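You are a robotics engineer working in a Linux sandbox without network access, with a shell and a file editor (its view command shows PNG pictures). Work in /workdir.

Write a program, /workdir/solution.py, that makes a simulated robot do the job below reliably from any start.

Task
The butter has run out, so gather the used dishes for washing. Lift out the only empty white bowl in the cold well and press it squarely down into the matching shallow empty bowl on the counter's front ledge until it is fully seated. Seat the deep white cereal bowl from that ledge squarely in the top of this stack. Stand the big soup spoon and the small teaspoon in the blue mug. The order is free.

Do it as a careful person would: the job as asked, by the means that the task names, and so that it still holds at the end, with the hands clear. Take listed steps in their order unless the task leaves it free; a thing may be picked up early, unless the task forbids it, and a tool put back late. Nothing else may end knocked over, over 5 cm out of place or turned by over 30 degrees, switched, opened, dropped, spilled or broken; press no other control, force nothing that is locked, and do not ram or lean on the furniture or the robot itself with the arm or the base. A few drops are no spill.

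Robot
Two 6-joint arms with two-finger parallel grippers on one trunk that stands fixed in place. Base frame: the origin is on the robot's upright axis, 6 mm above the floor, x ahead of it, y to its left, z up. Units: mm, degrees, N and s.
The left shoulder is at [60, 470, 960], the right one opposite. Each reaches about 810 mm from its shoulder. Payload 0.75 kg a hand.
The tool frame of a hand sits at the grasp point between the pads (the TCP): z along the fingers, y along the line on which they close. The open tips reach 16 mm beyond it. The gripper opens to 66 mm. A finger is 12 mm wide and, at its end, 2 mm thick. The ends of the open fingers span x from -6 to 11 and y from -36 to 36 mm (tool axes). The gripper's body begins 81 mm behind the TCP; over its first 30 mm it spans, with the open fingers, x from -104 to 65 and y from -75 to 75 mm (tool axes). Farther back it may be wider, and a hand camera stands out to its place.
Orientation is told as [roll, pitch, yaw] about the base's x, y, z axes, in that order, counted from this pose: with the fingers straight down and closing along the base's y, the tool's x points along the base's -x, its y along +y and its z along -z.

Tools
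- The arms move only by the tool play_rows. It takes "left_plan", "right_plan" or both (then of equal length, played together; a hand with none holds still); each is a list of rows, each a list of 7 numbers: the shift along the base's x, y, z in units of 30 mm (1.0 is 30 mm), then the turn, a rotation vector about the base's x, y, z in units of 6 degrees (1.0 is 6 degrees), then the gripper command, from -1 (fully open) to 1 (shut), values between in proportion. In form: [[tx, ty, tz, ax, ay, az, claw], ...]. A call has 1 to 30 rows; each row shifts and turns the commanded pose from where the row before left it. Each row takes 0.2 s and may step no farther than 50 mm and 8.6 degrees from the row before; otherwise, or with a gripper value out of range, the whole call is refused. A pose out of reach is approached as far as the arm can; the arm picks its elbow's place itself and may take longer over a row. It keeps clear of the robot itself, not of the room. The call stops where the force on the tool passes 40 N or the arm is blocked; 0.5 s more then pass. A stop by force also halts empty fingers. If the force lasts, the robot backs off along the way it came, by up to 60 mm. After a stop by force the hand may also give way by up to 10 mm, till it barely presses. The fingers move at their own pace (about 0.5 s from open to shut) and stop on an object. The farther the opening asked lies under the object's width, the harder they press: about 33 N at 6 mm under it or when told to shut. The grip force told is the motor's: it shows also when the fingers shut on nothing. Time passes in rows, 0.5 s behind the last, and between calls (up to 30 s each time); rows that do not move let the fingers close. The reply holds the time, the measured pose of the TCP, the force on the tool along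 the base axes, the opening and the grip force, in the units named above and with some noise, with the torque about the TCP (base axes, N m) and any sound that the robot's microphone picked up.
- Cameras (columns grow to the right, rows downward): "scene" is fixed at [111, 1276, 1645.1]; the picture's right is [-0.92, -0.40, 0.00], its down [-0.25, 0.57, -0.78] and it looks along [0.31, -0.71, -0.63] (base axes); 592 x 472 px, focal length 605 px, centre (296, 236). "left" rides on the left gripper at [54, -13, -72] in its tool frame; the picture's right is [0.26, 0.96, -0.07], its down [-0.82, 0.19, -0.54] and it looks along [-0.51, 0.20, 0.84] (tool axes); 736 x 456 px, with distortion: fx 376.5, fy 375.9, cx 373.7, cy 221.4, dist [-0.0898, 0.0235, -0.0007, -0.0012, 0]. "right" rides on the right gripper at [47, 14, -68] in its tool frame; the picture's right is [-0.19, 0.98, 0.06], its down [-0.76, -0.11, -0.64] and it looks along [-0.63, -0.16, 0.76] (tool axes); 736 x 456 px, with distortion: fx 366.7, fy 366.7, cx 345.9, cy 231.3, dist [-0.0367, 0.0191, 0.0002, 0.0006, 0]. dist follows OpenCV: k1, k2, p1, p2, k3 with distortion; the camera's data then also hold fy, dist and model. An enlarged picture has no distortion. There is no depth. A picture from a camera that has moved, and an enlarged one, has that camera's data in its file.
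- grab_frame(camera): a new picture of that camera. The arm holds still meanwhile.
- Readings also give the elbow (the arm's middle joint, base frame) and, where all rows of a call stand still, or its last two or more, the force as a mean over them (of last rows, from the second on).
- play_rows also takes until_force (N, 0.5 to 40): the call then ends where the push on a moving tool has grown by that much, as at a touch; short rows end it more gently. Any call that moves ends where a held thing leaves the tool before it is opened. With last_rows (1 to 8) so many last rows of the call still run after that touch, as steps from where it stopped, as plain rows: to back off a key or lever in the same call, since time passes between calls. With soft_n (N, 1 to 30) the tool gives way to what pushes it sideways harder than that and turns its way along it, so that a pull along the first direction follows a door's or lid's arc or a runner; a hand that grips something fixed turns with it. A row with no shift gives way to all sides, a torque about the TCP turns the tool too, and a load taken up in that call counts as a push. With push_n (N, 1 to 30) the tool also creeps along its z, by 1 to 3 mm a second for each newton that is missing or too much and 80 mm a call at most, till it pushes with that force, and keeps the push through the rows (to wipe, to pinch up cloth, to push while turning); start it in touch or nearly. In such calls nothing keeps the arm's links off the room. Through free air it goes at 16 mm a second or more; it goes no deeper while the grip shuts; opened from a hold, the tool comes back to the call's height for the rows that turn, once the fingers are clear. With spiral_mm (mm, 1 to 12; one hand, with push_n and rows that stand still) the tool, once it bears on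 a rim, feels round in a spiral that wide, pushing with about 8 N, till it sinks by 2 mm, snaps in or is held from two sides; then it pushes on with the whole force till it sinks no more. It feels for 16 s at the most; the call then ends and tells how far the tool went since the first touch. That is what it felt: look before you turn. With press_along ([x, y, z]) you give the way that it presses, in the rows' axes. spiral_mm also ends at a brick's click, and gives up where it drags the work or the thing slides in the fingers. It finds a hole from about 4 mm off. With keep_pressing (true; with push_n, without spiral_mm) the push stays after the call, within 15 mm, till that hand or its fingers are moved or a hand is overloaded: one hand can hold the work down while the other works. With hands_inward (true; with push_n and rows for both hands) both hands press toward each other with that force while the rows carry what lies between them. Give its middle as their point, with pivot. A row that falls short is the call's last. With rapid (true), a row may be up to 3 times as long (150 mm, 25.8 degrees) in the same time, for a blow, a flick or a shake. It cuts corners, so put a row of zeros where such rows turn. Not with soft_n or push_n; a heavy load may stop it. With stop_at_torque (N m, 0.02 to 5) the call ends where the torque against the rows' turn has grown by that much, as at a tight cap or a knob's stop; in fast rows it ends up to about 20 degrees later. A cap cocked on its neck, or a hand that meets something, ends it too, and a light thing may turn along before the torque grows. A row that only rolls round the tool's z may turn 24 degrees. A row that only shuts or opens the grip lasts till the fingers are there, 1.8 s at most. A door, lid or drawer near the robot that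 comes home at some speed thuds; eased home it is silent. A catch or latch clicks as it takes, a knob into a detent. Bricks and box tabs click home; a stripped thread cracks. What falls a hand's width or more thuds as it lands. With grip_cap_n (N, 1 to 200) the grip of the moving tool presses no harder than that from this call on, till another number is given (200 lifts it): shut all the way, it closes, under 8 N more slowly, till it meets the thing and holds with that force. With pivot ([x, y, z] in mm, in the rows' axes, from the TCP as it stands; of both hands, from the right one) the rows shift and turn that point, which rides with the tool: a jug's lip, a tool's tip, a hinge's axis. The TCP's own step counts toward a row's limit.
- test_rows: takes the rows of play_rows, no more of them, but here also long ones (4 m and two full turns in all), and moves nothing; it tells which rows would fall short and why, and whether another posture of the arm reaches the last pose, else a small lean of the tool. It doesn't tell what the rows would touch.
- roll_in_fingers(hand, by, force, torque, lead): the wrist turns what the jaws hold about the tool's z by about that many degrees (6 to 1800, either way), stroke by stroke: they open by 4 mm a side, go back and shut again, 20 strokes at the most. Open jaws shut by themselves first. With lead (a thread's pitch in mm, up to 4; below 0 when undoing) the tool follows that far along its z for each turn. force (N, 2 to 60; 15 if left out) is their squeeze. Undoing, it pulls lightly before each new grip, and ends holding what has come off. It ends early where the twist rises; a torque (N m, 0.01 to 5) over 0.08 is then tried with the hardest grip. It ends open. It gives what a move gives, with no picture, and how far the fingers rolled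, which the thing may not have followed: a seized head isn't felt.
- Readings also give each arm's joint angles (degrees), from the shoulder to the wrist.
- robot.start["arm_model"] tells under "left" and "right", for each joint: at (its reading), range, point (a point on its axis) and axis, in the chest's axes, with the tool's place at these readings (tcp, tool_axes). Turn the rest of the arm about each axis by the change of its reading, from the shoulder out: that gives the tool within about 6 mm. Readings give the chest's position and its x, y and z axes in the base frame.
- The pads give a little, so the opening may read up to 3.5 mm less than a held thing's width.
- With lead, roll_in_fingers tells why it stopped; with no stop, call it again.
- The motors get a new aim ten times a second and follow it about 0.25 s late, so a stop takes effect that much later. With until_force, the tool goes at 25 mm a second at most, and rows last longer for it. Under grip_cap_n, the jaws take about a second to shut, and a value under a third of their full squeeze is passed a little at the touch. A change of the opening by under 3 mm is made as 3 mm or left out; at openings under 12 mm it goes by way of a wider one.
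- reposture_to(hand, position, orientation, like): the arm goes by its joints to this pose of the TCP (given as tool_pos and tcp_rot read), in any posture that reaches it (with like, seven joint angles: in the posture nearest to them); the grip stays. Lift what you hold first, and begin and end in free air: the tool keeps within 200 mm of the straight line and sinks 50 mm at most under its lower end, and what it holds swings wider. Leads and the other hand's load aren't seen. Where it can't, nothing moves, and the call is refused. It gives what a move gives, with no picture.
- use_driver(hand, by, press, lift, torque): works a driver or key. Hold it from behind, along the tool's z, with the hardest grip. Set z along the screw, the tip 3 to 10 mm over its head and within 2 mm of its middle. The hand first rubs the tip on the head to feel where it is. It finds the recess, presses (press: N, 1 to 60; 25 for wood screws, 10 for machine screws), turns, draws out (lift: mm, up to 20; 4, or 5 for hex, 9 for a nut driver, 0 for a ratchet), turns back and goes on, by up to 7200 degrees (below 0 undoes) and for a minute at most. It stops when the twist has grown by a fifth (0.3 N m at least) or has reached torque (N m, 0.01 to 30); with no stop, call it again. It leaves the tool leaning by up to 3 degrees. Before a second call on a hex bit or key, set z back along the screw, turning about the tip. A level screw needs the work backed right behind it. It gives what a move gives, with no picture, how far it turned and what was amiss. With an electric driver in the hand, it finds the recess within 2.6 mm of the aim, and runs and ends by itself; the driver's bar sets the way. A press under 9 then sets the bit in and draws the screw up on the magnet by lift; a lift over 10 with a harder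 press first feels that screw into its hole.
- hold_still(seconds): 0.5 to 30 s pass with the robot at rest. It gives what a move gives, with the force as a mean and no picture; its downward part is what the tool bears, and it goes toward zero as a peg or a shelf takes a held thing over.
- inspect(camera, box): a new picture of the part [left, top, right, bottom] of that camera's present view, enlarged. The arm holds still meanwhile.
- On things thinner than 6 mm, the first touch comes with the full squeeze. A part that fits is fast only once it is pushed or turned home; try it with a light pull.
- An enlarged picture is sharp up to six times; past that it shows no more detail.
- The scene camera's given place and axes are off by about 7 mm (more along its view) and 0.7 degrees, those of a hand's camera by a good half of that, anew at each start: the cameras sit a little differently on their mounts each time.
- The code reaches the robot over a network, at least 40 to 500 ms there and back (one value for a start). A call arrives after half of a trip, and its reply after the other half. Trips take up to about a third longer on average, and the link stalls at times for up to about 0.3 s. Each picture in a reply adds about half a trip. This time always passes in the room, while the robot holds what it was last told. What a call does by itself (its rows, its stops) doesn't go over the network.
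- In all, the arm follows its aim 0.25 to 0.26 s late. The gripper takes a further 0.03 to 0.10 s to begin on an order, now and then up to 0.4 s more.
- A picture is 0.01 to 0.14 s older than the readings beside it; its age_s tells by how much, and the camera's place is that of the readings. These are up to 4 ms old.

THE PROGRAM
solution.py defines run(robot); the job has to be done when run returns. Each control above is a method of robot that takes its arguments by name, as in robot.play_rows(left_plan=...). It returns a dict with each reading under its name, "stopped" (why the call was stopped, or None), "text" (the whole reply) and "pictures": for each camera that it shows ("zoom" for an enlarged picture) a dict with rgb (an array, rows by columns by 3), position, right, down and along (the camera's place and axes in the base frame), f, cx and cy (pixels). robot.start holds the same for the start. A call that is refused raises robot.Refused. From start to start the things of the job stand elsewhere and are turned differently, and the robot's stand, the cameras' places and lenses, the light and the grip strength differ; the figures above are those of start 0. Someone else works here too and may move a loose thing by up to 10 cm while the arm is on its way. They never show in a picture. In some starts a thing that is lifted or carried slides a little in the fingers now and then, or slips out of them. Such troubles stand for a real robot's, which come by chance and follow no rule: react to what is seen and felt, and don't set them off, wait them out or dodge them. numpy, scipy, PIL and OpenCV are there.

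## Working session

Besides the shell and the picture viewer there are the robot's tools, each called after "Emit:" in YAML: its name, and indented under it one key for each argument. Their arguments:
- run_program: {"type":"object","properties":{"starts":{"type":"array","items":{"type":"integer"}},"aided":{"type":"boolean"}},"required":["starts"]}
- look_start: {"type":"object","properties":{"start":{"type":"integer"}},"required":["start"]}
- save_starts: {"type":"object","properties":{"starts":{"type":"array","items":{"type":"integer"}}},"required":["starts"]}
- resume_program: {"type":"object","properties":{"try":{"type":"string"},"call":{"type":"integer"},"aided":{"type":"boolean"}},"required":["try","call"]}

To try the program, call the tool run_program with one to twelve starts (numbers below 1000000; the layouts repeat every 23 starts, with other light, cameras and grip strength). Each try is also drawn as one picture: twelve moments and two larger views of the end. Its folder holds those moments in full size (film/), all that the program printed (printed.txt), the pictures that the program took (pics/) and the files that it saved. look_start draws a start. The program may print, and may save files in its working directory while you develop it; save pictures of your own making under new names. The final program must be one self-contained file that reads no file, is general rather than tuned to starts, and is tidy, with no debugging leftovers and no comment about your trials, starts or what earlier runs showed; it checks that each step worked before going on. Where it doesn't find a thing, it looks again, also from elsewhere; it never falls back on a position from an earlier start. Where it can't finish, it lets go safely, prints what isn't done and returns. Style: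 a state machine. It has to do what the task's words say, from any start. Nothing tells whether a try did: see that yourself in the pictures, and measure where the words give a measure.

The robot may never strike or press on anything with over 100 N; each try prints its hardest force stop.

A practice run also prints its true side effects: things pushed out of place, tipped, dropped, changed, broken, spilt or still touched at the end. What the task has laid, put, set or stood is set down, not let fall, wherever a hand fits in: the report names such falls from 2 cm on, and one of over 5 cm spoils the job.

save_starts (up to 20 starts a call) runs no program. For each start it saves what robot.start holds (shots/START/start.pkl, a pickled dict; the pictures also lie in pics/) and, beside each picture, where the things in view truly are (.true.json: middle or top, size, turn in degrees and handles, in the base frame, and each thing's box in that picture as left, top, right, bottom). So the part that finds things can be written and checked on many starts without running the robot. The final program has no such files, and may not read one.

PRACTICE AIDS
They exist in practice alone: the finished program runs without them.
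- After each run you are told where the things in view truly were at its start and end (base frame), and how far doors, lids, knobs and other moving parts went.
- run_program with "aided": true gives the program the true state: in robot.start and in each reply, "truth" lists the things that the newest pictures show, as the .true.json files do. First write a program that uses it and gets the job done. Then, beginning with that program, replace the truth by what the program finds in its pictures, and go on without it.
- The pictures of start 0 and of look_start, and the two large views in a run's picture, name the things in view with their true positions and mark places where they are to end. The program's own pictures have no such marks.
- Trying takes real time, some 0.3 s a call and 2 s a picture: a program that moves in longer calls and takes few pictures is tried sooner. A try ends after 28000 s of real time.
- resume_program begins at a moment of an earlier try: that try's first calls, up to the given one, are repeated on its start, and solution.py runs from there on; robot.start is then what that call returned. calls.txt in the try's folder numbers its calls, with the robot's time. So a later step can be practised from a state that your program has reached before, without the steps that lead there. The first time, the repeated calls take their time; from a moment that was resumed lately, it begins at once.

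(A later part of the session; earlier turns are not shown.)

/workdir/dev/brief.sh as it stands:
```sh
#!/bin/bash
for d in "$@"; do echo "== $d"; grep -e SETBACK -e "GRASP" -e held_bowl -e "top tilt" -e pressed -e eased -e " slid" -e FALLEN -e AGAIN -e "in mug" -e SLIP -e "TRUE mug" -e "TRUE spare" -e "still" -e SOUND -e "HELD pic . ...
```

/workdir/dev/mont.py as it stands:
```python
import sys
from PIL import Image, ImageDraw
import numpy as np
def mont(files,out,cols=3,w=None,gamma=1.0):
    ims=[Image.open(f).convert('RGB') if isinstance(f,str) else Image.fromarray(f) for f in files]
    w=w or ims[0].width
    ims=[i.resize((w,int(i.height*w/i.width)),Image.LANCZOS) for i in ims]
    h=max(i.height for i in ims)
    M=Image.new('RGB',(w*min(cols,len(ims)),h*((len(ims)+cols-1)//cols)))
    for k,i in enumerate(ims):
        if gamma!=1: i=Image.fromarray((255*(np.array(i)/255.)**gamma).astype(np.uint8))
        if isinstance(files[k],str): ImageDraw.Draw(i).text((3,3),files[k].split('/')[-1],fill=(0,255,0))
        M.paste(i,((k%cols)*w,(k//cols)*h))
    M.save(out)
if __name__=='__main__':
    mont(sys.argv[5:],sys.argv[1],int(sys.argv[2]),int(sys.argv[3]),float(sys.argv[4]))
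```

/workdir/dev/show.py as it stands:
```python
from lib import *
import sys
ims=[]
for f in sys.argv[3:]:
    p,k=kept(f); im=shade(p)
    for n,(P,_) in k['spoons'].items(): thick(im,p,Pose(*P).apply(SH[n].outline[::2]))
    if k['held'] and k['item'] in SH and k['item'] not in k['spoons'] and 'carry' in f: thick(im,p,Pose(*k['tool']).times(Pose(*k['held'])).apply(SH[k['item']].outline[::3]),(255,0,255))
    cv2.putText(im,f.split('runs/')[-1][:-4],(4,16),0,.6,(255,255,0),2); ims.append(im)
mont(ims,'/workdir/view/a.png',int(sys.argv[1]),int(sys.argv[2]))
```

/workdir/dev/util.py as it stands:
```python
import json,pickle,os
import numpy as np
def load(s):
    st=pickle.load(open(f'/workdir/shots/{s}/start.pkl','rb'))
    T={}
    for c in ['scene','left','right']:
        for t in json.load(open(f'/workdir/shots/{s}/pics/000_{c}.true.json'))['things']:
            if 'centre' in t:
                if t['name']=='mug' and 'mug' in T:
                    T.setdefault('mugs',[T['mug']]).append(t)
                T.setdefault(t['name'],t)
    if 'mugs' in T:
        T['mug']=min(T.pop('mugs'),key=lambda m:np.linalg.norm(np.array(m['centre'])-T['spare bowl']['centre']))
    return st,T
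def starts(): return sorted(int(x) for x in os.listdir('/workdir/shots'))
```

Emit:
run_program:
  starts: [51,52]
  aided: true

```text
start 51: the program ran to its end; ended at 517 s after 315 calls; force stops 5, the hardest at 40 N; side effects: none; picture: runs/019_start51/film.png
truly, at the start (base frame, mm): butter bowl middle [709.0, 299.0, 784.0], turned -91.0 degrees; spare bowl top [496.0, 231.0, 899.0], turned -85.0 degrees; cereal bowl middle [478.0, 411.0, 927.0], turned 97.0 degrees; butter bowl top [709.0, 299.0, 765.0], turned -91.0 degrees; soup spoon middle [447.0, -198.0, 902.0], turned -95.0 degrees; mug top [567.0, 3.0, 900.0], turned 57.0 degrees; teaspoon middle [409.0, -19.0, 900.0], turned 128.0 degrees; spare bowl middle [496.0, 231.0, 918.0], turned -85.0 degrees; fridge thermostat middle [344.0, -68.0, 783.0], turned to -25.0 degrees (shut -75.0, open 75.0); fridge switch middle [344.0, 18.0, 785.0], turned to 10.0 degrees (shut -10.0, open 10.0); mug middle [577.0, 18.0, 940.0], turned 57.0 degrees; cold well thermostat middle [300.0, 450.0, 783.0], turned to -25.0 degrees (shut -75.0, open 75.0); cooling switch middle [301.0, 536.0, 785.0], turned to 10.0 degrees (shut -10.0, open 10.0)
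truly, at the end (base frame, mm): butter bowl middle [496.0, 230.0, 927.0], turned -28.0 degrees; spare bowl top [497.0, 230.0, 899.0], turned -85.0 degrees; cereal bowl middle [497.0, 231.0, 943.0], turned 129.0 degrees; butter bowl top [496.0, 230.0, 908.0], turned -28.0 degrees; soup spoon middle [557.0, 13.0, 979.0], turned -49.0 degrees; mug top [586.0, -1.0, 900.0], turned 59.0 degrees; teaspoon middle [578.0, -10.0, 956.0], turned 33.0 degrees; cold well thermostat middle [300.0, 450.0, 783.0], turned to -25.0 degrees (shut -75.0, open 75.0); spare bowl middle [497.0, 230.0, 918.0], turned -85.0 degrees
truly, parts that move: fridge thermostat turns from -75 (shut) to 75 (open) degrees: -25 at the start, -25 to -25 on the way, -25 at the end; fridge switch turns from -10 (shut) to 10 (open) degrees: 10 at the start, 10 to 10 on the way, 10 at the end; cold well thermostat turns from -75 (shut) to 75 (open) degrees: -25 at the start, -25 to -25 on the way, -25 at the end; cooling switch turns from -10 (shut) to 10 (open) degrees: 10 at the start, 10 to 10 on the way, 10 at the end
Setback: injected
Setback: injected
Setback: injected
Setback: injected
Setback: injected
Setback: injected
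Setback: injected
Setback: injected
Setback: injected
All done.

start 52: the program ran to its end; ended at 485 s after 297 calls; force stops 2, the hardest at 40 N; side effects: none; picture: runs/019_start52/film.png
truly, at the start (base frame, mm): butter bowl middle [630.0, -377.0, 781.0], turned -93.0 degrees; spare bowl top [450.0, -391.0, 896.0], turned 177.0 degrees; cereal bowl middle [454.0, -211.0, 924.0], turned 170.0 degrees; butter bowl top [630.0, -377.0, 762.0], turned -93.0 degrees; soup spoon middle [299.0, -456.0, 899.0], turned 79.0 degrees; mug top [412.0, -619.0, 897.0], turned -40.0 degrees; teaspoon middle [378.0, -808.0, 897.0], turned 0.0 degrees; spare bowl middle [450.0, -391.0, 915.0], turned 177.0 degrees; side plate middle [396.0, 255.0, 931.0], turned -127.0 degrees; side plate middle [397.0, 255.0, 925.0], turned -132.0 degrees; side plate middle [396.0, 255.0, 919.0], turned -120.0 degrees; side plate middle [397.0, 255.0, 912.0], turned -120.0 degrees; side plate middle [397.0, 255.0, 906.0], turned -126.0 degrees; side plate middle [396.0, 255.0, 900.0], turned -140.0 degrees; mug middle [426.0, -630.0, 938.0], turned -40.0 degrees; fridge switch middle [236.0, -599.0, 783.0], turned to 10.0 degrees (shut -10.0, open 10.0)
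truly, at the end (base frame, mm): butter bowl middle [445.0, -387.0, 926.0], turned -31.0 degrees; spare bowl top [445.0, -387.0, 896.0], turned -179.0 degrees; cereal bowl middle [445.0, -388.0, 941.0], turned 130.0 degrees; butter bowl top [445.0, -387.0, 907.0], turned -31.0 degrees; soup spoon middle [437.0, -625.0, 970.0], turned 155.0 degrees; teaspoon middle [424.0, -641.0, 963.0], turned 118.0 degrees; mug middle [426.0, -630.0, 938.0], turned -40.0 degrees; spare bowl middle [445.0, -387.0, 915.0], turned -179.0 degrees; side plate middle [396.0, 255.0, 931.0], turned -127.0 degrees; side plate middle [397.0, 255.0, 925.0], turned -132.0 degrees; side plate middle [396.0, 255.0, 919.0], turned -120.0 degrees; side plate middle [397.0, 255.0, 912.0], turned -120.0 degrees; side plate middle [397.0, 255.0, 906.0], turned -126.0 degrees; side plate middle [396.0, 255.0, 900.0], turned -140.0 degrees; fridge thermostat middle [222.0, -683.0, 780.0], turned to -25.0 degrees (shut -75.0, open 75.0); foil lid middle [572.0, -569.0, 815.0], its own corners [[544.0, -573.0, 821.0], [581.0, -599.0, 817.0], [600.0, -565.0, 809.0], [563.0, -541.0, 813.0]], 100% lying open
truly, parts that move: fridge switch turns from -10 (shut) to 10 (open) degrees: 10 at the start, 10 to 10 on the way, 10 at the end; cold well thermostat turns from -75 (shut) to 75 (open) degrees: -25 at the start, -25 to -25 on the way, -25 at the end; kitchen scale tare button slides from 0 (shut) to 2 (open) mm: -0 at the start, -0 to -0 on the way, -0 at the end; fridge thermostat turns from -75 (shut) to 75 (open) degrees: -25 at the start, -25 to -25 on the way, -25 at the end
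Setback: injected
Setback: injected
Setback: injected
Setback: injected
Setback: injected
Setback: injected
Setback: injected
Setback: injected
Setback: injected
All done.
```

```bash
cd /workdir && dev/brief.sh 019_start5{1,2} | sed -E "s/SETBACK injected[^;]*;//; s/held_bowl [^;]*;//g" | grep -v '^ *$' | cut -c1-420; grep -e "TRUE teaspoon" -e "TRUE soup" -e "TRUE mug" runs/019_start51/log.txt | tail -9 | cut -c1-140; cd dev; python -c "
from lib import *
import glob
mont([cv2.imread(f)[...,::-1].copy() for f in sorted(glob.glob('../runs/019_*/risen*.png'))],'/workdir/view/a.png',2,700)"
```

```text
== 019_start51
 GRASP left 21 clear 19 [692.8 368.8 806.4] turns [-2.6 10.7] ; eased -3.8 [ 6.7 -0.8 5.1]; gap 5.8 ;  [ 0.7 -7.2 -0.1] tilt 0.1 2; 
  [ 0.2 -4.8 -0.2] tilt 0.1 0; 
  [-0.9 -1.7 0.3] tilt 0.3 0; 
 FALLEN True [725.1 312.8 806.2] 0.7 {'name': 'butter bowl', 'centre': [724.0, 311.0, 784.0], 'size': [147.0, ; ERR shal1 [ 2.5 -0.9 1.3] cere1 [ 50.7 -44.6 1.9] butt2 [ 2.8 -0.5 0.7] FALLEN centre [726.8 310.6 783.9] til;
 GRASP left 24 clear 20 [696.2 376.3 806.2] turns [-1.8 5.6] ; eased -0.8 [ 5.8 -0.9 5.4]; gap 5.0 ;  [-3.5 -6.9 -1.7] tilt 0.2 2;  top tilt [ 1.6 -1.2] true 2; pressed 18 at -0.1; top tilt [ 1.4 -1. ] true 2;
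 GRASP left 32 clear 34 [467.1 516.8 950.5] turns [ 0. -0.] ; eased -3.5 [2.6 0.7 6.6];  [-6.8 5.3 3.3] tilt 0.3 3; 
  [-2.9 0.4 -0.1] tilt 0.4 1; 
  [-3.1 0.3 0.4] tilt 0.6 1; 
 FALLEN True [429.1 452.4 960.8] 0.3 {'name': 'cereal bowl', 'centre': [424.0, 454.0, 927.0], 'size': [150.0, ; ERR cere3 [ 3.6 0.4 -1.4] FALLEN centre [427.7 454.5 925.3] tilt 0 butt3 [ 4.5 -0.5 -5.4] blue1 [ 3.5 -0.4 -0;
 GRASP left 32 clear 34 [488. 489.3 950.5] turns [ 0.2 -0.2] ; eased -3.2 [ 4. -0.2 5.7];  [-6.7 6. -0.1] tilt 0.2 0;  top tilt [-0.3 0. ] true 1; pressed 18 at 1.4; top tilt [-0.3 0.2] true 0;
 GRASP right 44 clear 38 [424.1 -38.3 911.6] turns [-0. 0.] ; gap 6.5 ; slid [ 0.1 0. -3.2] 81 true 79 6;
 slid [-0. -0. 0.] 78 true 76 6;
 slid [-0. -0. 0.] 78 true 76 5;
 GRASP right 44 clear 38 [424.3 -37.3 912.7] turns [ 0. -0.] ; gap 6.5 ; slid [-0. -0. 0.] 78 true 79 6; in mug True teaspoon err [-18.2 -11.8 -26.1] yaw 107.0; TRUE mug [596.0, 13.0, 940.0] moved [19. -5. 0.] yaw 57.0 tilt 0;
 GRASP right 49 clear 75 [ 449.3 -169.2 914. ] turns [-0. -0.] ; gap 8.6 ; slid [ 0.1 0. -4.1] 86 true 84 5; in mug True soup spoon err [-1.7 3. 5.2] yaw 13.0;
== 019_start52
 GRASP right 24 clear 31 [ 660.9 -312.8 804.2] turns [17.9 -7.9] ; eased -4.8 [16.9 5.9 1.3];  [-1.2 -9.5 -3.9] tilt 0.3 6; 
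  [ 1. -4.1 -3.9] tilt 0.3 1; 
  [ 0.9 -5. -5. ] tilt 0.2 0; 
 FALLEN True [ 628.3 -366.5 804.5] 0.9 {'name': 'butter bowl', 'centre': [628.0, -368.0, 781.0], 'size': [147.; ERR shal1 [-0.9 -1.8 4.3] cere1 [ 0.2 -0.6 6. ] butt2 [ 0.5 -1.9 4. ] FALLEN centre [ 627.9 -369.5 785.2] til;
 GRASP right 23 clear 34 [ 662.6 -304.7 806.9] turns [21.4 -9.2] ; eased -3.0 [6.1 3. 5.5];  [ 0.1 -6.4 -2. ] tilt 0.3 3;  base moved [-6. 4. 0.] yaw -179.0 tilt 0; top tilt [ 0.8 -0.6] true 2; pressed 18 at 0.2; top tilt [ 0.6 -0.9] true 1;
 GRASP right 32 clear 38 [ 393.8 -177. 954.3] turns [0. 0.] ; eased -3.4 [-3.5 -3.3 2.2];  [-3.1 2.2 -2.5] tilt 0.7 3; 
  [ 0.3 -1.8 -6.1] tilt 0.3 0; 
  [ 3.6 -9.1 -16.6] tilt 0.1 2; 
 FALLEN True [ 459.1 -210.7 960.9] 0.6 {'name': 'cereal bowl', 'centre': [459.0, -211.0, 924.0], 'size': [150.; ERR cere2 [ 0.4 -2. 6.5] FALLEN centre [ 459.1 -212.8 930.2] tilt 1 butt3 [-0.2 -3.3 1. ] blue1 [-1.9 -1.5 6.;
 GRASP right 33 clear 39 [ 398.9 -178.1 955.7] turns [0.3 0.5] ; eased -5.7 [2.3 3.5 6.1]; gap 9.9 ;  [ 0.4 1. -6. ] tilt 0.4 0;  top tilt [-1. 0.2] true 0; pressed 18 at 2.0; top tilt [-1. -0.1] true 0;
 GRASP right 59 clear 49 [ 347.5 -809.2 914.3] turns [-0. 0.] ; gap 6.6 ; slid [ 3. 0. -3.4] 81 true 78 3;
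 slid [ 3. 0. -0.] 79 true 76 1;
 slid [ 0. 0. -0.] 79 true 76 1;
 GRASP right 60 clear 49 [ 345.4 -809. 914.3] turns [0. 0.] ; gap 6.6 ; slid [ 3. 0. -3.4] 81 true 78 4; in mug True teaspoon err [-5.9 13.2 2.1] yaw -27.0;
 GRASP right 61 clear 38 [ 290. -497.2 912. ] turns [0. 0.] ; gap 8.7 ; slid [-25.5 -6. -87.3] 122 true 120 9; slid [ 0.1 3. -8.9] 82 true 76 8; in mug True soup spoon err [-14.8 6.4 1.3] yaw -2.0;
  TRUE teaspoon [585.0, 7.0, 1085.0] moved [  0.   0. -63.] yaw -163.0 tilt 79 z [1015.0, 1155.0]
  TRUE teaspoon [585.0, 6.0, 1035.0] moved [  0.  -1. -50.] yaw -162.0 tilt 79 z [965.0, 1106.0]
  TRUE teaspoon [570.0, 11.0, 960.0] moved [-15.   5. -75.] yaw 1.0 tilt 122 z [895.0, 1024.0]
  TRUE mug [596.0, 13.0, 940.0] moved [19. -5.  0.] yaw 57.0 tilt 0 z [893.0, 988.0]
  TRUE soup spoon [596.0, 23.0, 1166.0] moved [149. 221. 264.] yaw -84.0 tilt 89 z [1077.0, 1255.0]
  TRUE soup spoon [593.0, 21.0, 1102.0] moved [ -3.  -2. -64.] yaw -125.0 tilt 84 z [1013.0, 1192.0]
  TRUE soup spoon [590.0, 20.0, 1049.0] moved [ -3.  -1. -53.] yaw -124.0 tilt 82 z [960.0, 1138.0]
  TRUE soup spoon [557.0, 13.0, 979.0] moved [-33.  -7. -70.] yaw -49.0 tilt 66 z [892.0, 1065.0]
  TRUE teaspoon [578.0, -10.0, 956.0] moved [  8. -21.  -4.] yaw 33.0 tilt 130 z [897.0, 1014.0]
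```

View /workdir/view/a.png

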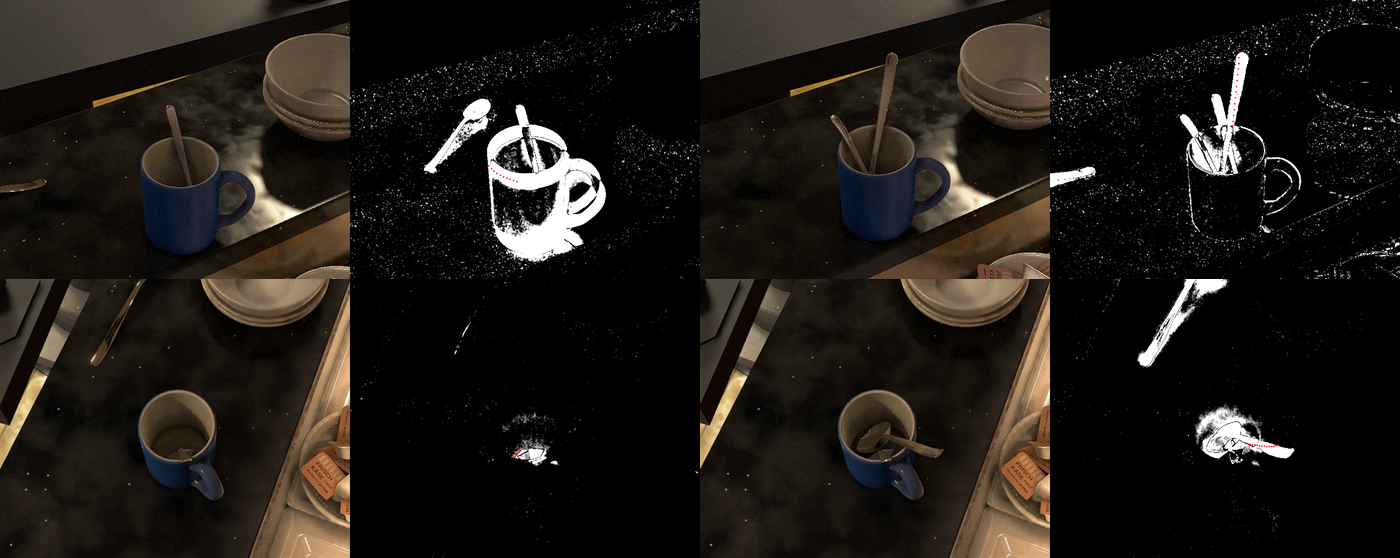

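```bash
cd /workdir && sed -i "s/^FAULTS=.*/FAULTS={}/" src/z_dev.py; for d in 019_start51 018_start46; do awk '/STATE stand_spoon tea/{b=""} {b=b"\n"$0} /STATE check_spoon tea/{print b; exit}' runs/$d/log.txt | sed -E 's/ +/ /g' | cut -c1-150; done; cd dev; python show.py 2 500 $(ls ../runs/019_start51/*stand_spoon_s* | sed -n 1p)
```

```text
STATE stand_spoon teaspoon call 257 t 430.0 cpu 43
 play 258 r 2 at [ 581.9 1.2 1089.9] err [-0.4 -0.7 -0.7] [ 0. -0.1 0.2] F [17.6 23.8 1.4] bend 40 gap 6.5 
 play 259 r 1 at [ 581.9 -0. 1077.6] err [-0.4 -1.9 5. ] [ 0.6 -0.3 -0.1] F [5.2 8.9 4.3] bend 43 gap 6.5 
 play 260 r 2 at [ 582.1 1.2 1061.9] err [-0.2 -0.6 7.2] [ 0.1 -0.4 0.1] F [2.5 3.1 5.9] bend 45 gap 6.5 
 TRUE teaspoon [585.0, 6.0, 1035.0] moved [ 0. -1. -50.] yaw -162.0 tilt 79 z [965.0, 1106.0]
 HELD pic teaspoon err [ 2. -3.7 4.8] in tool [5. 4. 0.1] tilt 78.9 79
 sight scene blue mug 0.83 1.00 [-10. 4.4 -9. ] [-0.6 -0.9]
 play 262 r 2 at [ 582.5 1.2 1032.8] err [ 0.2 -0.6 -1.9] [ 0. 0.1 -0.3] F [2.6 4.5 6.2] bend 47 gap 6.5 
 play 263 r 1 at [ 583.1 2.8 1018.4] err [ 0.8 0.9 -0.3] [ 0.1 0. -0.3] F [2.1 3.6 4.3] bend 48 gap 6.5 
 play 264 r 1 at [ 580.8 2.6 1005.1] err [-1.4 0.8 -0.6] [0.1 0.3 0.5] F [0.3 2.8 4.6] bend 50 gap 6.5 
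 play 265 r 1 at [ 581.6 2.6 1004.2] err [-0.6 0.8 5.5] [-0. -0.6 0.3] F [-0.3 -0.4 7.1] bend 50 gap 6.5 
 play 266 r 1 at [ 581.3 2.2 1004.1] err [-1. 0.3 5.4] [ 0.2 -0.4 0. ] F [ -9.7 -15.2 7.3] bend 50 gap 6.5 
 play 267 r 1 at [ 581.7 2.4 1004.3] err [-0.6 0.5 9.6] [ 0.2 -0.8 0.1] F [-6.4 -5.7 11.3] bend 50 gap 6.5 
 play 268 r 1 at [ 581.9 2.3 1004.2] err [-0.4 0.4 9.5] [ 0.3 -0.8 0.1] F [-5.7 -4.5 16.7] bend 50 gap 6.5 
 play 269 r 0 at [ 579.7 4.7 1003.7] err F [-8.2 -7.8 14.2] bend 50 gap 21.2 
 play 270 r 10 at [524.7 -8.6 992.2] err [ 2.3 -0.7 -23.8] [-0.4 1.6 -0.1] F [ 9.8 16.8 -0.3] bend 66 gap 22.3 
 play 271 r 5 at [ 524.6 -11.8 1026.6] err [ -0.1 -3.2 -15.7] [-1.5 1.1 -0.4] F [-1.7 -1.1 -8.8] bend 64 gap 22.7 
STATE check_spoon teaspoon call 271 t 447.5 cpu 44

STATE stand_spoon teaspoon call 158 t 262.8 cpu 29
 play 159 l 2 at [ 518.7 525.6 1092.2] err [ 0.2 -1.5 0.5] [ 0.1 0.1 -0.1] F [ 0.7 -1.5 4.7] bend 101 gap 6.4 
 play 160 l 1 at [ 519.1 526.7 1073.4] err [ 0.7 -0.5 -0.3] [-0.2 0. 0.1] F [0.5 0.9 4.5] bend 103 gap 6.4 
 play 161 l 1 at [ 518.9 528. 1056.7] err [0.4 0.8 0.9] [-0. 0. 0.1] F [ 0.6 -2.4 6. ] bend 104 gap 6.4 
 TRUE teaspoon [518.0, 529.0, 1024.0] moved [ 0. 0. -56.] yaw -134.0 tilt 76 z [954.0, 1093.0]
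 HELD pic teaspoon err [3.7 2.1 8.3] in tool [-9. -1.3 1.8] tilt 78.4 76
 sight scene blue mug 0.75 0.72 [ 0.9 -3.7 -5.2] [1.3 0.6]
 play 163 l 2 at [ 518. 527.4 1034.5] err [-0.5 0.6 -1.3] [-0. 0.1 -0.1] F [1.6 2.2 6.1] bend 107 gap 6.4 
 play 164 l 1 at [ 518.7 526.4 1020.8] err [ 0.2 -0.5 1. ] [ 0.3 -0. -0. ] F [1.2 0.7 4.9] bend 107 gap 6.4 
 play 165 l 1 at [ 517.4 526.4 1007.3] err [-1.1 -0.5 0.5] [ 0. -0.2 -0. ] F [ 2.3 -0.2 5.4] bend 109 gap 6.4 
 play 166 l 1 at [ 518.8 525.8 1006.7] err [ 0.3 -1. 6.9] [ 0.5 -0.3 -0.3] F [-1.6 -0.9 12.7] bend 109 gap 6.4 
 play 167 l 1 at [ 519.6 525.9 1006.8] err [ 1.1 -1. 7. ] [ 0.7 -0.8 -0.4] F [-8.7 -2.3 20.7] bend 109 gap 6.4 
 play 168 l 0 at [ 521. 523.8 1006.9] err F [-4.8 -2.8 15.4] bend 109 gap 21.8 
 play 169 l 10 at [ 480.7 485.4 1003.5] err [ -0.6 4.4 -17.2] [-1.1 2. 1.4] F [13.7 -3.1 -5.4] bend 113 gap 22.4 
 play 170 l 5 at [ 480.4 483.5 1050.9] err [-0.3 -1.9 -2.6] [ 0.1 0.2 -0.3] F [ 1.2 -0.2 -9. ] bend 109 gap 22.4 
STATE check_spoon teaspoon call 170 t 277.2 cpu 29
```

View /workdir/view/a.png

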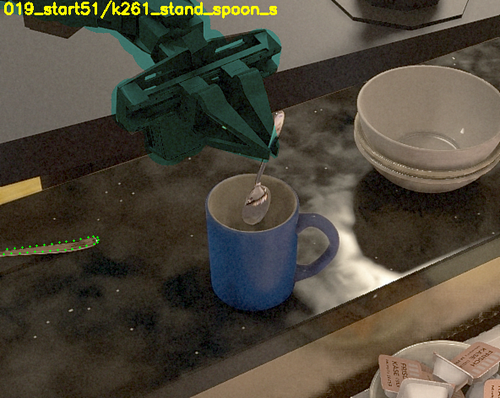

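```bash
cd /workdir && wc -l src/*.py && cat src/f_arm.py
```

```text
   162 src/a_geometry.py
   144 src/b_pictures.py
   178 src/c_vessels.py
   137 src/d_spoons.py
   196 src/e_world.py
   253 src/f_arm.py
   441 src/g_room.py
   171 src/h_plans.py
   301 src/i_job.py
   119 src/z_dev.py
  2102 total
# ------------------------------------------------------------------ one arm

FULL_GAP = 66.0
TIP = 16.0
NO_LOAD = np.zeros((0, 3))


class Setback(Exception):
    """A step did not work out. If a thing has gone missing, `place` is where it was last."""

    def __init__(self, why, place=None):
        super().__init__(why)
        self.place = place


def balls(xs, ys, zs, radius):
    return [[*point, radius] for point in itertools.product(xs, ys, zs)]


def placed(some_balls, pose):
    return np.column_stack([pose.apply(some_balls[:, :3]), some_balls[:, 3]])


# Balls (x, y, z, radius) that fill the gripper without its fingers: rail, plate, motor and bracket.
GRIPPER = np.array(balls([-6, 6], np.linspace(-65, 65, 9), [-87], 13) + balls([-25, 25], [-15, 15], [-95], 9)
                   + balls([-28, -3], [0], [-114], 21) + balls([-58], [0], [-122], 16)
                   + balls([-97], [-10, 10], [-112], 17) + balls([-78], [-10, 10], [-120], 16))
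# The same for the link behind it, which does not roll with the tool.
WRIST = np.array(balls([0], [-14, 14], [-150, -175, -200], 20) + balls([-24], [0], [-150], 21))


class Arm:
    """Moves one arm between true poses. `obstacles(side)` gives what is in its way, by name."""

    def __init__(self, robot, side, survey, obstacles):
        self.robot, self.side, self.survey, self.obstacles = robot, side, survey, obstacles
        self.kinematics = survey.kinematics[side]
        self.opening = FULL_GAP
        self.lead = np.zeros(6)  # which way each motor is pulling against its friction, from -1 to 1
        self.load = NO_LOAD  # points all over what the fingers hold, in the tool frame
        self.read(robot.start)
        self.lens = Picture(robot.start["pictures"][side], side, self.told, self.told_joints, FULL_GAP)
        self.mount = self.told.inverse().times(self.lens.told)
        self.gripper = np.vstack([GRIPPER, [*self.mount.apply([0, 0, -9]), 13]])

    def read(self, reply):
        turned = Rotation.from_euler("xyz", reply[f"{self.side}_tcp_rot"], degrees=True).as_matrix()
        self.told = Pose(np.array(reply[f"{self.side}_tool_pos"], float), turned @ FINGERS_DOWN)
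        self.told_joints = self.kinematics.joints(reply[f"{self.side}_joint angles"])
        self.force = np.array(reply[f"{self.side}_force"], float)
        self.gap = reply[f"{self.side}_finger_gap"]

    @property
    def pose(self):
        return self.survey.correction(self.side, self.told_joints).times(self.told)

    @property
    def lowest(self):
        """The height of the lowest point of the fingertips and their load."""
        return self.pose.apply([UP * TIP, *self.load])[:, 2].min()

    def joints_at(self, pose):
        """The joint readings at which the tool truly has this pose."""
        errors = self.survey.value
        return self.kinematics.inverse(pose.shifted(-errors[self.side, "shoulder"])) - errors[self.side, "joints"]

    def pose_at(self, joints):
        return self.survey.correction(self.side, joints).times(self.kinematics.forward(joints))

    def slack(self, *poses):
        return min(self.kinematics.slack(self.joints_at(pose)) for pose in poses)

    def bearing_to(self, point):
        return bearing(point - self.kinematics.shoulder)

    def distance_to(self, point):
        return norm(level(point - self.kinematics.shoulder))

    def body(self, pose):
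        """Balls that fill the gripper, the wrist and the forearm."""
        _, elbow, wrist = self.kinematics.chain(self.kinematics.inverse(pose))
        hinge = unit(np.cross(wrist - elbow, pose.R[:, 2]))
        frame = Pose(pose.p, np.column_stack([np.cross(hinge, pose.R[:, 2]), hinge, pose.R[:, 2]]))
        forearm = np.column_stack([np.linspace(elbow, wrist, 13)[:-1], np.full(12, 27)])
        return np.vstack([placed(self.gripper, pose), placed(WRIST, frame), forearm])

    def clearance(self, poses, obstacles, gap=None, touching=()):
        """Least distance to the obstacles, for each pose. Fingers and load may meet those in `touching`."""
        fingers = finger_sections(self.gap if gap is None else gap, 7).reshape(-1, 3)
        held = np.pad(np.vstack([fingers, self.load]), ((0, 0), (0, 1)))
        parts = np.array([np.vstack([placed(held, pose), self.body(pose)]) for pose in poses])
        least = np.full(len(poses), np.inf)
        for name, thing in obstacles.items():
            gaps = thing.distance(parts[..., :3]) - parts[..., 3]
            least = np.minimum(least, gaps[:, len(held) if name in touching else 0:].min(1))
        return least

    def aim(self, joints):
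        """The pose to command so that the soft joints come to rest at these readings."""
        reach = self.distance_to(self.kinematics.chain(joints)[2]) / 600
        sag = np.array([0, 2.0 * reach - 0.3, 0.3, 0, 0, 0])
        friction = np.array([0.12, 0.4 + 0.6 * reach, 0.3, 0.2, 0.2, 0.2])
        return self.kinematics.forward(joints + self.lead * friction - sag)

    def send(self, steps, **options):
        """Plays rows of shifts and turns. Returns why it stopped, or None."""
        rows = [[*map(float, np.divide(step, [30, 30, 30, 6, 6, 6])), 1 - 2 * self.opening / FULL_GAP]
                for step in steps]
        for first in range(0, len(rows), 30):
            reply = self.robot.play_rows(**{f"{self.side}_plan": rows[first:first + 30]}, **options)
            self.read(reply)
            if reply["stopped"]:
                self.lead = np.array([0, 1, 1, 0, 0, 0])
            if len(self.load) and self.gap < 0.8:
                lost, self.load = self.pose.apply(self.load), NO_LOAD
                raise Setback(f"the {self.side} hand has lost its hold", lost[lost[:, 2].argmin()])
            if reply["stopped"]:
                return reply["stopped"]
        return None

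    def play(self, poses, rest=0, **options):
        """Goes through these poses, then stands for `rest` rows. Returns why it stopped, or None."""
        steps, joints = [], self.kinematics.inverse(self.told)
        before = self.aim(joints)
        for wanted in map(self.joints_at, poses):
            self.lead = np.clip(self.lead + (wanted - joints) / 0.3, -1, 1)
            pose = self.aim(wanted)
            shift, spin = pose.p - before.p, turn_vector(pose.R @ before.R.T)
            count = int(max(norm(shift) / 45, norm(spin) / 8, abs(wanted[2] - joints[2]) / 7)) + 1
            steps += [np.append(shift, spin) / count] * count
            joints, before = wanted, pose
        return self.send(steps + [np.zeros(6)] * rest, **options)

    def grip(self, opening, **options):
        self.opening = opening
        self.play([], rest=3, **options)

    def line(self, goal, step=15.0, **options):
        start = self.pose
        count = int(max(norm(goal.p - start.p), 4 * norm(turn_vector(goal.R @ start.R.T))) / step) + 1
        return self.play([start.towards(goal, (k + 1) / count) for k in range(count)], **options)

    def lower(self, goal, heights):
        """Comes down over a pose in stages. Returns False as soon as something holds the tool up."""
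        for height in heights:
            for _ in range(2):
                self.line(self.raised(goal, height), 20)
                if self.pose.p[2] - goal.p[2] < 1.1 * height + 5:
                    break
            else:
                return False
        return True

    def ease_down(self, height):
        """Sinks to a height in steps too short to overshoot it, unless something bears the tool before."""
        for _ in range(int(self.pose.p[2] - height + 25) // 2):
            if self.pose.p[2] > height + 1:
                self.send([[0, 0, -2, 0, 0, 0]])

    def press(self, force, seconds):
        """Creeps straight down until the tool bears on something with that force."""
        return self.play([], rest=round(seconds / 0.2), push_n=force, press_along=[0, 0, -1])

    def lift(self, heights):
        start = self.pose
        for height in heights:
            for _ in range(4):
                if not self.line(self.raised(start, height), 12):
                    break
        return self.pose.p[2] - start.p[2]

    def let_go(self, opening, back):
        """Opens the fingers a little and draws them back along themselves."""
        self.load = NO_LOAD
        self.grip(opening)
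        self.line(self.pose.shifted(-self.pose.R[:, 2] * back), 6)

    def set_down(self, goal):
        """Lowers the load from right over a pose until something bears it, and lets go."""
        self.lower(goal, [*np.arange(25, self.pose.p[2] - goal.p[2] - 10, 30)[::-1], 12, 6])
        self.press(3, 1.6)
        self.let_go(self.gap + 16, 40)

    def route(self, goal, margin):
        """Poses on the lowest way to goal that keeps `margin` from things, or None."""
        start, obstacles = self.pose, self.obstacles(self.side)
        first, last = self.joints_at(start), self.joints_at(goal)
        count = int(max(np.abs(last - first).max() / 6, norm(goal.p - start.p) / 22)) + 2
        shares = np.linspace(0, 1, count)
        swing = [self.pose_at(first + share * (last - first)) for share in shares]
        straight = [Pose(start.p + share * (goal.p - start.p), pose.R) for share, pose in zip(shares, swing)]
        at_ends = np.minimum(self.clearance([start, goal], obstacles) - 5, margin)
        for lift, way in itertools.product((0, 20, 45, 75, 110, 160, 220), (straight, swing)):
            ramp = np.arange(0, lift, 20)
            poses = ([self.raised(start, by) for by in ramp] + [self.raised(pose, lift) for pose in way]
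                     + [self.raised(goal, by) for by in ramp[::-1]])
            joints = np.array([self.joints_at(pose) for pose in poses])
            gained = 3 * (len(ramp) + np.arange(count))
            across = np.clip(np.minimum(at_ends[0] + gained, at_ends[1] + gained[::-1]), 5, margin)
            wanted = np.concatenate([np.full(len(ramp), at_ends[0]), across, np.full(len(ramp), at_ends[1])])
            if (self.slack(*poses) > min(self.slack(start, goal), 3) - 2
                    and np.abs(np.diff(joints, axis=0)).max() < 25
                    and (self.clearance(poses, obstacles) >= wanted).all()):
                return poses[1:]
        return None

    def raised(self, pose, by):
        """A pose that much higher, with the fingers tipped outward if the arm needs that to get there."""
        across, wanted = heading(self.bearing_to(pose.p) - 90), min(self.slack(pose), 3)
        for tip in range(0, 50, 2):
            higher = Pose(pose.p + UP * by, turn(across * tip) @ pose.R)
            if self.slack(higher) >= wanted - 1e-6:
                break
        return higher

    def aside(self, sight):
        """A pose near the present one in which the arm and its load are out of a line of sight."""
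        pose, obstacles = self.pose, self.obstacles(self.side)
        inward = -heading(self.bearing_to(pose.p))
        poses = [swung(self.raised(pose.shifted(inward * back), up), self.kinematics.shoulder, UP * swing)
                 for back, up, swing in itertools.product((0, 60, 120), (20, 70), range(-24, 25, 6))]
        poses = [p for p in poses if self.slack(p) > 3 and self.clearance([p], obstacles)[0] > 20]
        return max(poses + [pose], key=lambda p: min(self.clearance([p], {"": sight})[0], 110) - norm(p.p - pose.p) / 9)

    def view_of(self, target, distance, yaw=0.0, outward=10.0, leftward=0.0, margin=45.0):
        """The safe pose nearest to the one asked for that has target in the clear part of the picture."""
        obstacles, facing = self.obstacles(self.side), turn([0, 0, self.bearing_to(target)])
        above_fingers = FINGERS_DOWN @ self.mount.R @ [0, -0.25, 1]
        aim = turn(swing_between(above_fingers, -UP)) @ FINGERS_DOWN
        changes = np.array(list(itertools.product((0, -35, 35, 70, 120), (0, -25, 25, -50, 50, -90, 90),
                                                  range(-30, 51, 10), (0, -15, 15))))
        for change in changes[np.argsort(norm(changes / [40, 25, 10, 15]))]:
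            far, spin, out, left = change + [distance, yaw, outward, leftward]
            sight = facing @ turn([left, -out, 0])
            R = sight @ turn([0, 0, spin]) @ aim
            pose = Pose(target + sight[:, 2] * far - R @ self.mount.p, R)
            if self.slack(pose) > 7 and self.clearance([pose], obstacles)[0] > margin:
                return pose
        raise Setback(f"the {self.side} camera can't be brought over there")

    def travel(self, goal, margin=30.0):
        """Goes round things to a pose. The joints' friction alone can stop it, so it goes on while it gains."""
        stops = []
        while len(stops) < 12 and sum(norm(stop - self.pose.p) < 6 for stop in stops) < 3:
            poses = self.route(goal, margin) or self.route(goal, margin / 2)
            if not poses:
                raise Setback(f"no clear way for the {self.side} arm")
            if not self.play(poses, rest=1):
                return
            stops.append(self.pose.p)
        raise Setback(f"the {self.side} arm is stopped on its way")
```

```bash
cd /workdir && cat src/i_job.py | sed -n 1,420p
```

```text
# ------------------------------------------------------------------ the job

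class Job:
    """The state machine. Each state is a method that returns the next one."""

    MOST_SETBACKS = 8
    LEVEL = 2.0  # a tilt that isn't worth correcting
    SQUARE = 3.5  # the most that a seated bowl may tilt

    def __init__(self, robot):
        self.room = room = Room(robot)
        self.troubles = (Setback, robot.Refused)
        self.todo = {room: self.look_round, room.butter: self.find_bowl, room.cereal: self.find_bowl,
                     **{spoon: self.find_spoon for spoon in room.spoons}}
        self.setbacks = dict.fromkeys(self.todo, 0)
        self.doubted, self.fallbacks = [], []
        self.item = self.arm = self.grasp = self.held = self.place = self.missing_at = None

    def run(self):
        state = self.choose
        while state:
            try:
                state = state()
            except self.troubles as trouble:
                print(f"Setback: {trouble}")
                state, self.missing_at = self.recover, getattr(trouble, "place", None)

    def choose(self):
        room = self.room
        for item, state in self.todo.items():
            waits = room in self.todo or (item is room.cereal and room.stack is room.base)
            if self.setbacks[item] < self.MOST_SETBACKS and (item is room or not waits):
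                self.item, self.missing_at = item, self.missing_at if item is self.item else None
                return state
        return self.finish

    def done(self):
        del self.todo[self.item]
        return self.choose

    def doubt(self, place):
        """Turns back for a fresh look at the thing in work, unless one has already shown it in this place."""
        if all(norm(place - other) > 8 for other in self.doubted):
            self.doubted.append(place)
            raise Setback(f"the {self.item.name} is not seen where it was")

    def pick_up(self, points, heights, carry):
        """Shuts the fingers on the thing that these points lie on, lifts it and goes on to `carry`."""
        self.arm.grip(0)
        self.arm.load = self.held.apply(points)
        self.fallbacks = [carry, carry, self.put_back, self.put_down, self.finish]
        self.arm.lift(heights)
        return carry

    def look_round(self):
        self.room.map_out()
        return self.done

    def find_bowl(self):
        room, bowl = self.room, self.item
        lost = bowl.rim if self.missing_at is None else self.missing_at
        if not bowl.known and not room.seek_fallen(bowl, lost):
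            if norm(level(lost - room.stack.rim)) > 1.6 * bowl.shape.radius:
                raise Setback(f"the {bowl.name} is not found", lost)
            return self.count_in_stack
        self.arm = arm = room.use(room.nearest_arm(bowl.rim, room.stack.rim))
        room.locate(bowl, arm)
        self.grasp = bowl_grasp(arm, bowl)
        if self.grasp.clearance < -5:
            raise Setback(f"the {bowl.name} can't be reached")
        return self.take_bowl

    def take_bowl(self):
        room, arm, bowl, grasp = self.room, self.arm, self.item, self.grasp
        arm.opening = RIM_GAP
        arm.travel(arm.raised(grasp.pose, 150), 20)
        if not arm.lower(grasp.pose, (110, 75, 45)):
            raise Setback(f"the way down to the {bowl.name} is blocked")
        if not (room.stands_still(bowl, room.zoom(bowl.rim, 130)) or room.stands_still(bowl, room.shoot(arm.side))):
            self.doubt(bowl.rim)
        arm.lower(grasp.pose, (20, 6, 0))
        arm.ease_down(grasp.pose.p[2] + 3)
        if arm.pose.p[2] > grasp.pose.p[2] + 6:
            raise Setback(f"the fingers don't get over the {bowl.name}'s rim")
        self.held = grasp.held.shifted(arm.pose.local(grasp.pose.p) * [1, 0, 1])
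        bowl.known = False
        return self.pick_up(bowl.shape.skin, (25, 60, 120, 190) if bowl.height < 0 else (25, 50), self.carry_bowl)

    def carry_bowl(self):
        room, arm, bowl = self.room, self.arm, self.item
        for _ in range(4):
            seat = room.stack.rim + UP * bowl.shape.nesting
            self.place = placing_pose(room, arm, self.held, all_round(seat), room.stack, 80)
            tool = self.place.times(self.held.inverse())
            arm.travel(arm.raised(tool, 110), 20)
            arm.lower(tool, (80, 62))
            held, seen = room.held_bowl(arm, bowl.shape, self.held)
            if held:
                self.held, arm.load = held, held.apply(bowl.shape.skin)
            if not seen:
                room.find_again(room.stack, arm)
            if norm(level(room.stack.rim - seat)) < 15:
                return self.nest_bowl
        raise Setback(f"the {room.stack.name} doesn't stand still")

    def nest_bowl(self):
        room, arm, bowl = self.room, self.arm, self.item
        seat = room.stack.rim + UP * bowl.shape.nesting
        hanging = Pose(seat, arm.pose.R @ self.held.R)
        places = (hanging.towards(Pose(seat, self.place.R), share) for share in (1, 0.7, 0.4))
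        place = next((p for p in places if handiest(room, arm, self.held, [p], room.stack, 20, 0)[1]), hanging)
        tool = place.times(self.held.inverse()).shifted(UP * max(16 - bowl.shape.nesting, 1))
        above = arm.pose.apply(self.held.p)[2] - seat[2]
        if not arm.lower(tool, [height for height in (45, 30, 18) if height < above] + [10]):
            raise Setback(f"the {bowl.name} doesn't go into the stack")
        arm.lower(tool, (4, 0))
        arm.let_go(arm.gap + 10, 50)
        arm.lift((50,))
        return self.count_in_stack

    def count_in_stack(self):
        self.room.add_to_stack(self.item)
        self.todo[self.item] = self.square_bowl
        return self.square_bowl

    def square_bowl(self):
        """Eases down the high side of a bowl that sits askew."""
        room, bowl = self.room, self.item
        for share in (1, 0.7, 0.7):
            pose = room.top_of_stack(self.arm)
            if pose.tilt < self.LEVEL:
                break
            high = unit(np.cross(np.cross(pose.R[:, 2], UP), pose.R[:, 2])) * (bowl.shape.radius - 2)
            with self.fingers_over(pose.p + high, bearing(high) + np.array([0, 180])) as tool:
                self.arm.ease_down(tool.p[2] - share * high[2])
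        return self.press_bowl

    def press_bowl(self):
        room, arm, bowl = self.room, self.arm, self.item
        with self.fingers_over(bowl.rim - UP * bowl.shape.depth, range(0, 360, 10)) as tool:
            arm.press(18, 3)
            above_seat = arm.pose.p[2] - tool.p[2]
        if abs(above_seat) > 7:
            raise Setback(f"the {bowl.name} is not felt at the depth of its seat")
        if room.top_of_stack(arm).tilt > self.SQUARE:
            raise Setback(f"the {bowl.name} sits askew")
        return self.done

    @contextlib.contextmanager
    def fingers_over(self, point, yaws):
        """Holds the shut fingers just over a point of the stack; gives the tool's pose with them on it."""
        room, arm = self.room, self.arm
        tips = Pose(np.array([2.5, 0, TIP]), FINGERS_DOWN)
        lean = arm.raised(Pose(point, turn([0, 0, arm.bearing_to(point)]) @ FINGERS_DOWN), 110).R
        lean = turn(1.3 * swing_between(-UP, lean[:, 2]))
        places = [Pose(point, lean @ turn([0, 0, yaw])) for yaw in yaws]
        tool = placing_pose(room, arm, tips, places, room.stack, 60).times(tips.inverse())
        clear = max(room.stack.rim[2] - point[2], 0) + 45
        arm.opening = 0
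        arm.travel(arm.raised(tool, clear), 20)
        arm.lower(tool, (25, 12))
        yield tool
        arm.lift((30, clear))

    def find_spoon(self):
        room, spoon, near = self.room, self.item, self.missing_at
        spoon.backdrop = spoon.backdrop or room.mug_picture()
        if near is not None and norm(level(near - room.mug.rim)) < MUG_BORE:
            self.place = standing_poses(spoon.shape, room.mug, ways=[unit(level(self.arm.pose.p - near))])[0]
            return self.count_in_mug
        if not spoon.pose and not room.seek_spoons(spoon, near):
            if not spoon.hunches:
                raise Setback(f"the {spoon.name} is not found")
            spoon.pose = top_rated(spoon.hunches)
        arm = room.nearest_arm(spoon.pose.p)
        with contextlib.suppress(Setback):
            arm = spoon_plan(room, spoon)[0]
        self.arm = room.use(arm)
        room.locate_spoon(spoon, arm)
        taker, self.grasp, self.place = spoon_plan(room, spoon, arm)
        if taker is not arm:
            raise Setback(f"the {spoon.name} lies better for the other arm")
        return self.take_spoon

    def take_spoon(self):
        room, arm, spoon, self.held = self.room, self.arm, self.item, self.grasp.held
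        arm.opening = HANDLE_GAP
        arm.travel(arm.raised(self.grasp.pose, 110), 20)
        if not arm.lower(self.grasp.pose, (75, 45)):
            raise Setback(f"the way down to the {spoon.name} is blocked")
        if not room.sight_handle(spoon, room.shoot(arm.side)):
            self.doubt(spoon.pose.p)
        arm.lower(spoon.pose.times(self.held.inverse()), (25, 12, 6))
        arm.press(3, 1.6)
        spoon.pose = None
        return self.pick_up(spoon.shape.outline[::3], (20, 45), self.shift_spoon if self.place else self.carry_spoon)

    def shift_spoon(self):
        """Lays a spoon where an arm can pinch it the right way for the mug."""
        arm, tool = self.arm, self.place.times(self.held.inverse())
        arm.travel(arm.raised(tool, 45), 20)
        arm.set_down(tool)
        self.item.pose, self.missing_at = self.place, None
        self.setbacks[self.item] += 0.5
        return self.choose

    def carry_spoon(self):
        room, arm, spoon, mug = self.room, self.arm, self.item, self.room.mug
        for _ in range(4):
            rim = mug.rim
            places = standing_poses(spoon.shape, mug, 8 * room.free_side_of_mug())
            self.place = placing_pose(room, arm, self.held, places, mug, OVER_MUG)
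            tool = self.place.times(self.held.inverse())
            arm.travel(arm.raised(tool, OVER_MUG + 70), 20)
            backdrop = room.zoom(rim + UP * 60, 170)
            arm.lower(tool, (OVER_MUG + 25, OVER_MUG + 5))
            picture = room.zoom(rim + UP * 60, 170)
            pose = slid_spoon(picture, backdrop, spoon.shape, arm.pose.times(self.held), arm.pose.apply(UP * 10))
            if pose:
                self.held = arm.pose.inverse().times(pose)
                arm.load = self.held.apply(spoon.shape.outline[::3])
            if not room.observe(picture, [mug]):
                room.find_again(mug, arm)
            self.place = self.place.shifted(mug.rim - rim)
            if norm(mug.rim - rim) < 10 and angle_between(self.place.R[:, 0], tool.R @ self.held.R[:, 0]) < 11:
                return self.stand_spoon
        raise Setback(f"the {spoon.name} can't be lined up with the mug")

    def stand_spoon(self):
        """Lowers a spoon into the mug, working it past one that is already there."""
        room, arm, spoon = self.room, self.arm, self.item
        if not arm.lower(self.place.times(self.held.inverse()), (MUG_DEPTH + 8, 78, 60)):
            raise Setback(f"the {spoon.name} doesn't go into the mug")
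        rim = room.mug.rim
        room.observe(room.zoom(rim, 170), [room.mug])
        if norm(room.mug.rim - rim) > 15:
            raise Setback("the mug has been moved")
        free, ahead = room.free_side_of_mug(), unit(level(self.place.R[:, 2]))
        for step in np.array([0, 7, 14]) * (1 if free @ ahead > -0.3 else -0.7):
            self.place = standing_poses(spoon.shape, room.mug, 8 * free + step * ahead, ways=[-ahead])[0]
            tool = self.place.times(self.held.inverse())
            if arm.lower(tool, (40, 24, 11)):
                arm.lower(tool, (4, 0))
                break
        if arm.pose.p[2] - tool.p[2] > 30:
            raise Setback(f"the {spoon.name} doesn't get down to the mug's floor")
        arm.let_go(arm.gap + 16, 60)
        arm.lift((50,))
        return self.count_in_mug

    def count_in_mug(self):
        self.item.pose, self.item.in_mug = self.place, True
        self.todo[self.item] = self.check_spoon
        return self.check_spoon

    def check_spoon(self):
        """Makes sure that a spoon stands in the mug: it is seen there, or else nowhere on the ledge."""
        room, spoon = self.room, self.item
        if room.sight_in_mug(spoon):
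            return self.done
        room.locate(room.mug, room.use(self.arm))
        lying = Spoon(spoon.name, spoon.shape)
        if room.seek_spoons(lying, room.mug.rim):
            spoon.pose, spoon.in_mug, self.todo[spoon] = lying.pose, False, self.find_spoon
            raise Setback(f"the {spoon.name} has missed the mug")
        print(f"The {spoon.name} is not clearly seen in the mug, but lies nowhere else.")
        return self.done

    def recover(self):
        """Gets the hand clear. If it still holds something, it tries twice more and then puts it back."""
        self.setbacks[self.item] += 1
        arm = self.arm
        if arm and len(arm.load):
            self.missing_at = arm.pose.apply(self.held.p)
        with contextlib.suppress(*self.troubles):
            while arm and arm.lowest < self.room.survey.counter + 105 and arm.lift((50,)) > 10:
                pass
        return self.fallbacks.pop(0) if arm and len(arm.load) else self.choose

    def put_back(self):
        arm, tool = self.arm, self.grasp.pose
        arm.travel(arm.raised(tool, 45 if tool.p[2] > self.room.survey.counter else 190), 20)
        arm.set_down(tool)
        self.missing_at = tool.p
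        return self.recover

    def put_down(self):
        arm = self.arm
        arm.set_down(arm.pose.shifted(UP * (self.room.survey.counter - arm.lowest)))
        return self.recover

    def finish(self):
        for arm in self.room.arms.values():
            with contextlib.suppress(*self.troubles):
                self.room.park(arm)
        left = [item.name for item in self.todo if item is not self.room]
        print("Not done: " + ", ".join(left) if left else "All done.")


def run(robot):
    Job(robot).run()
```

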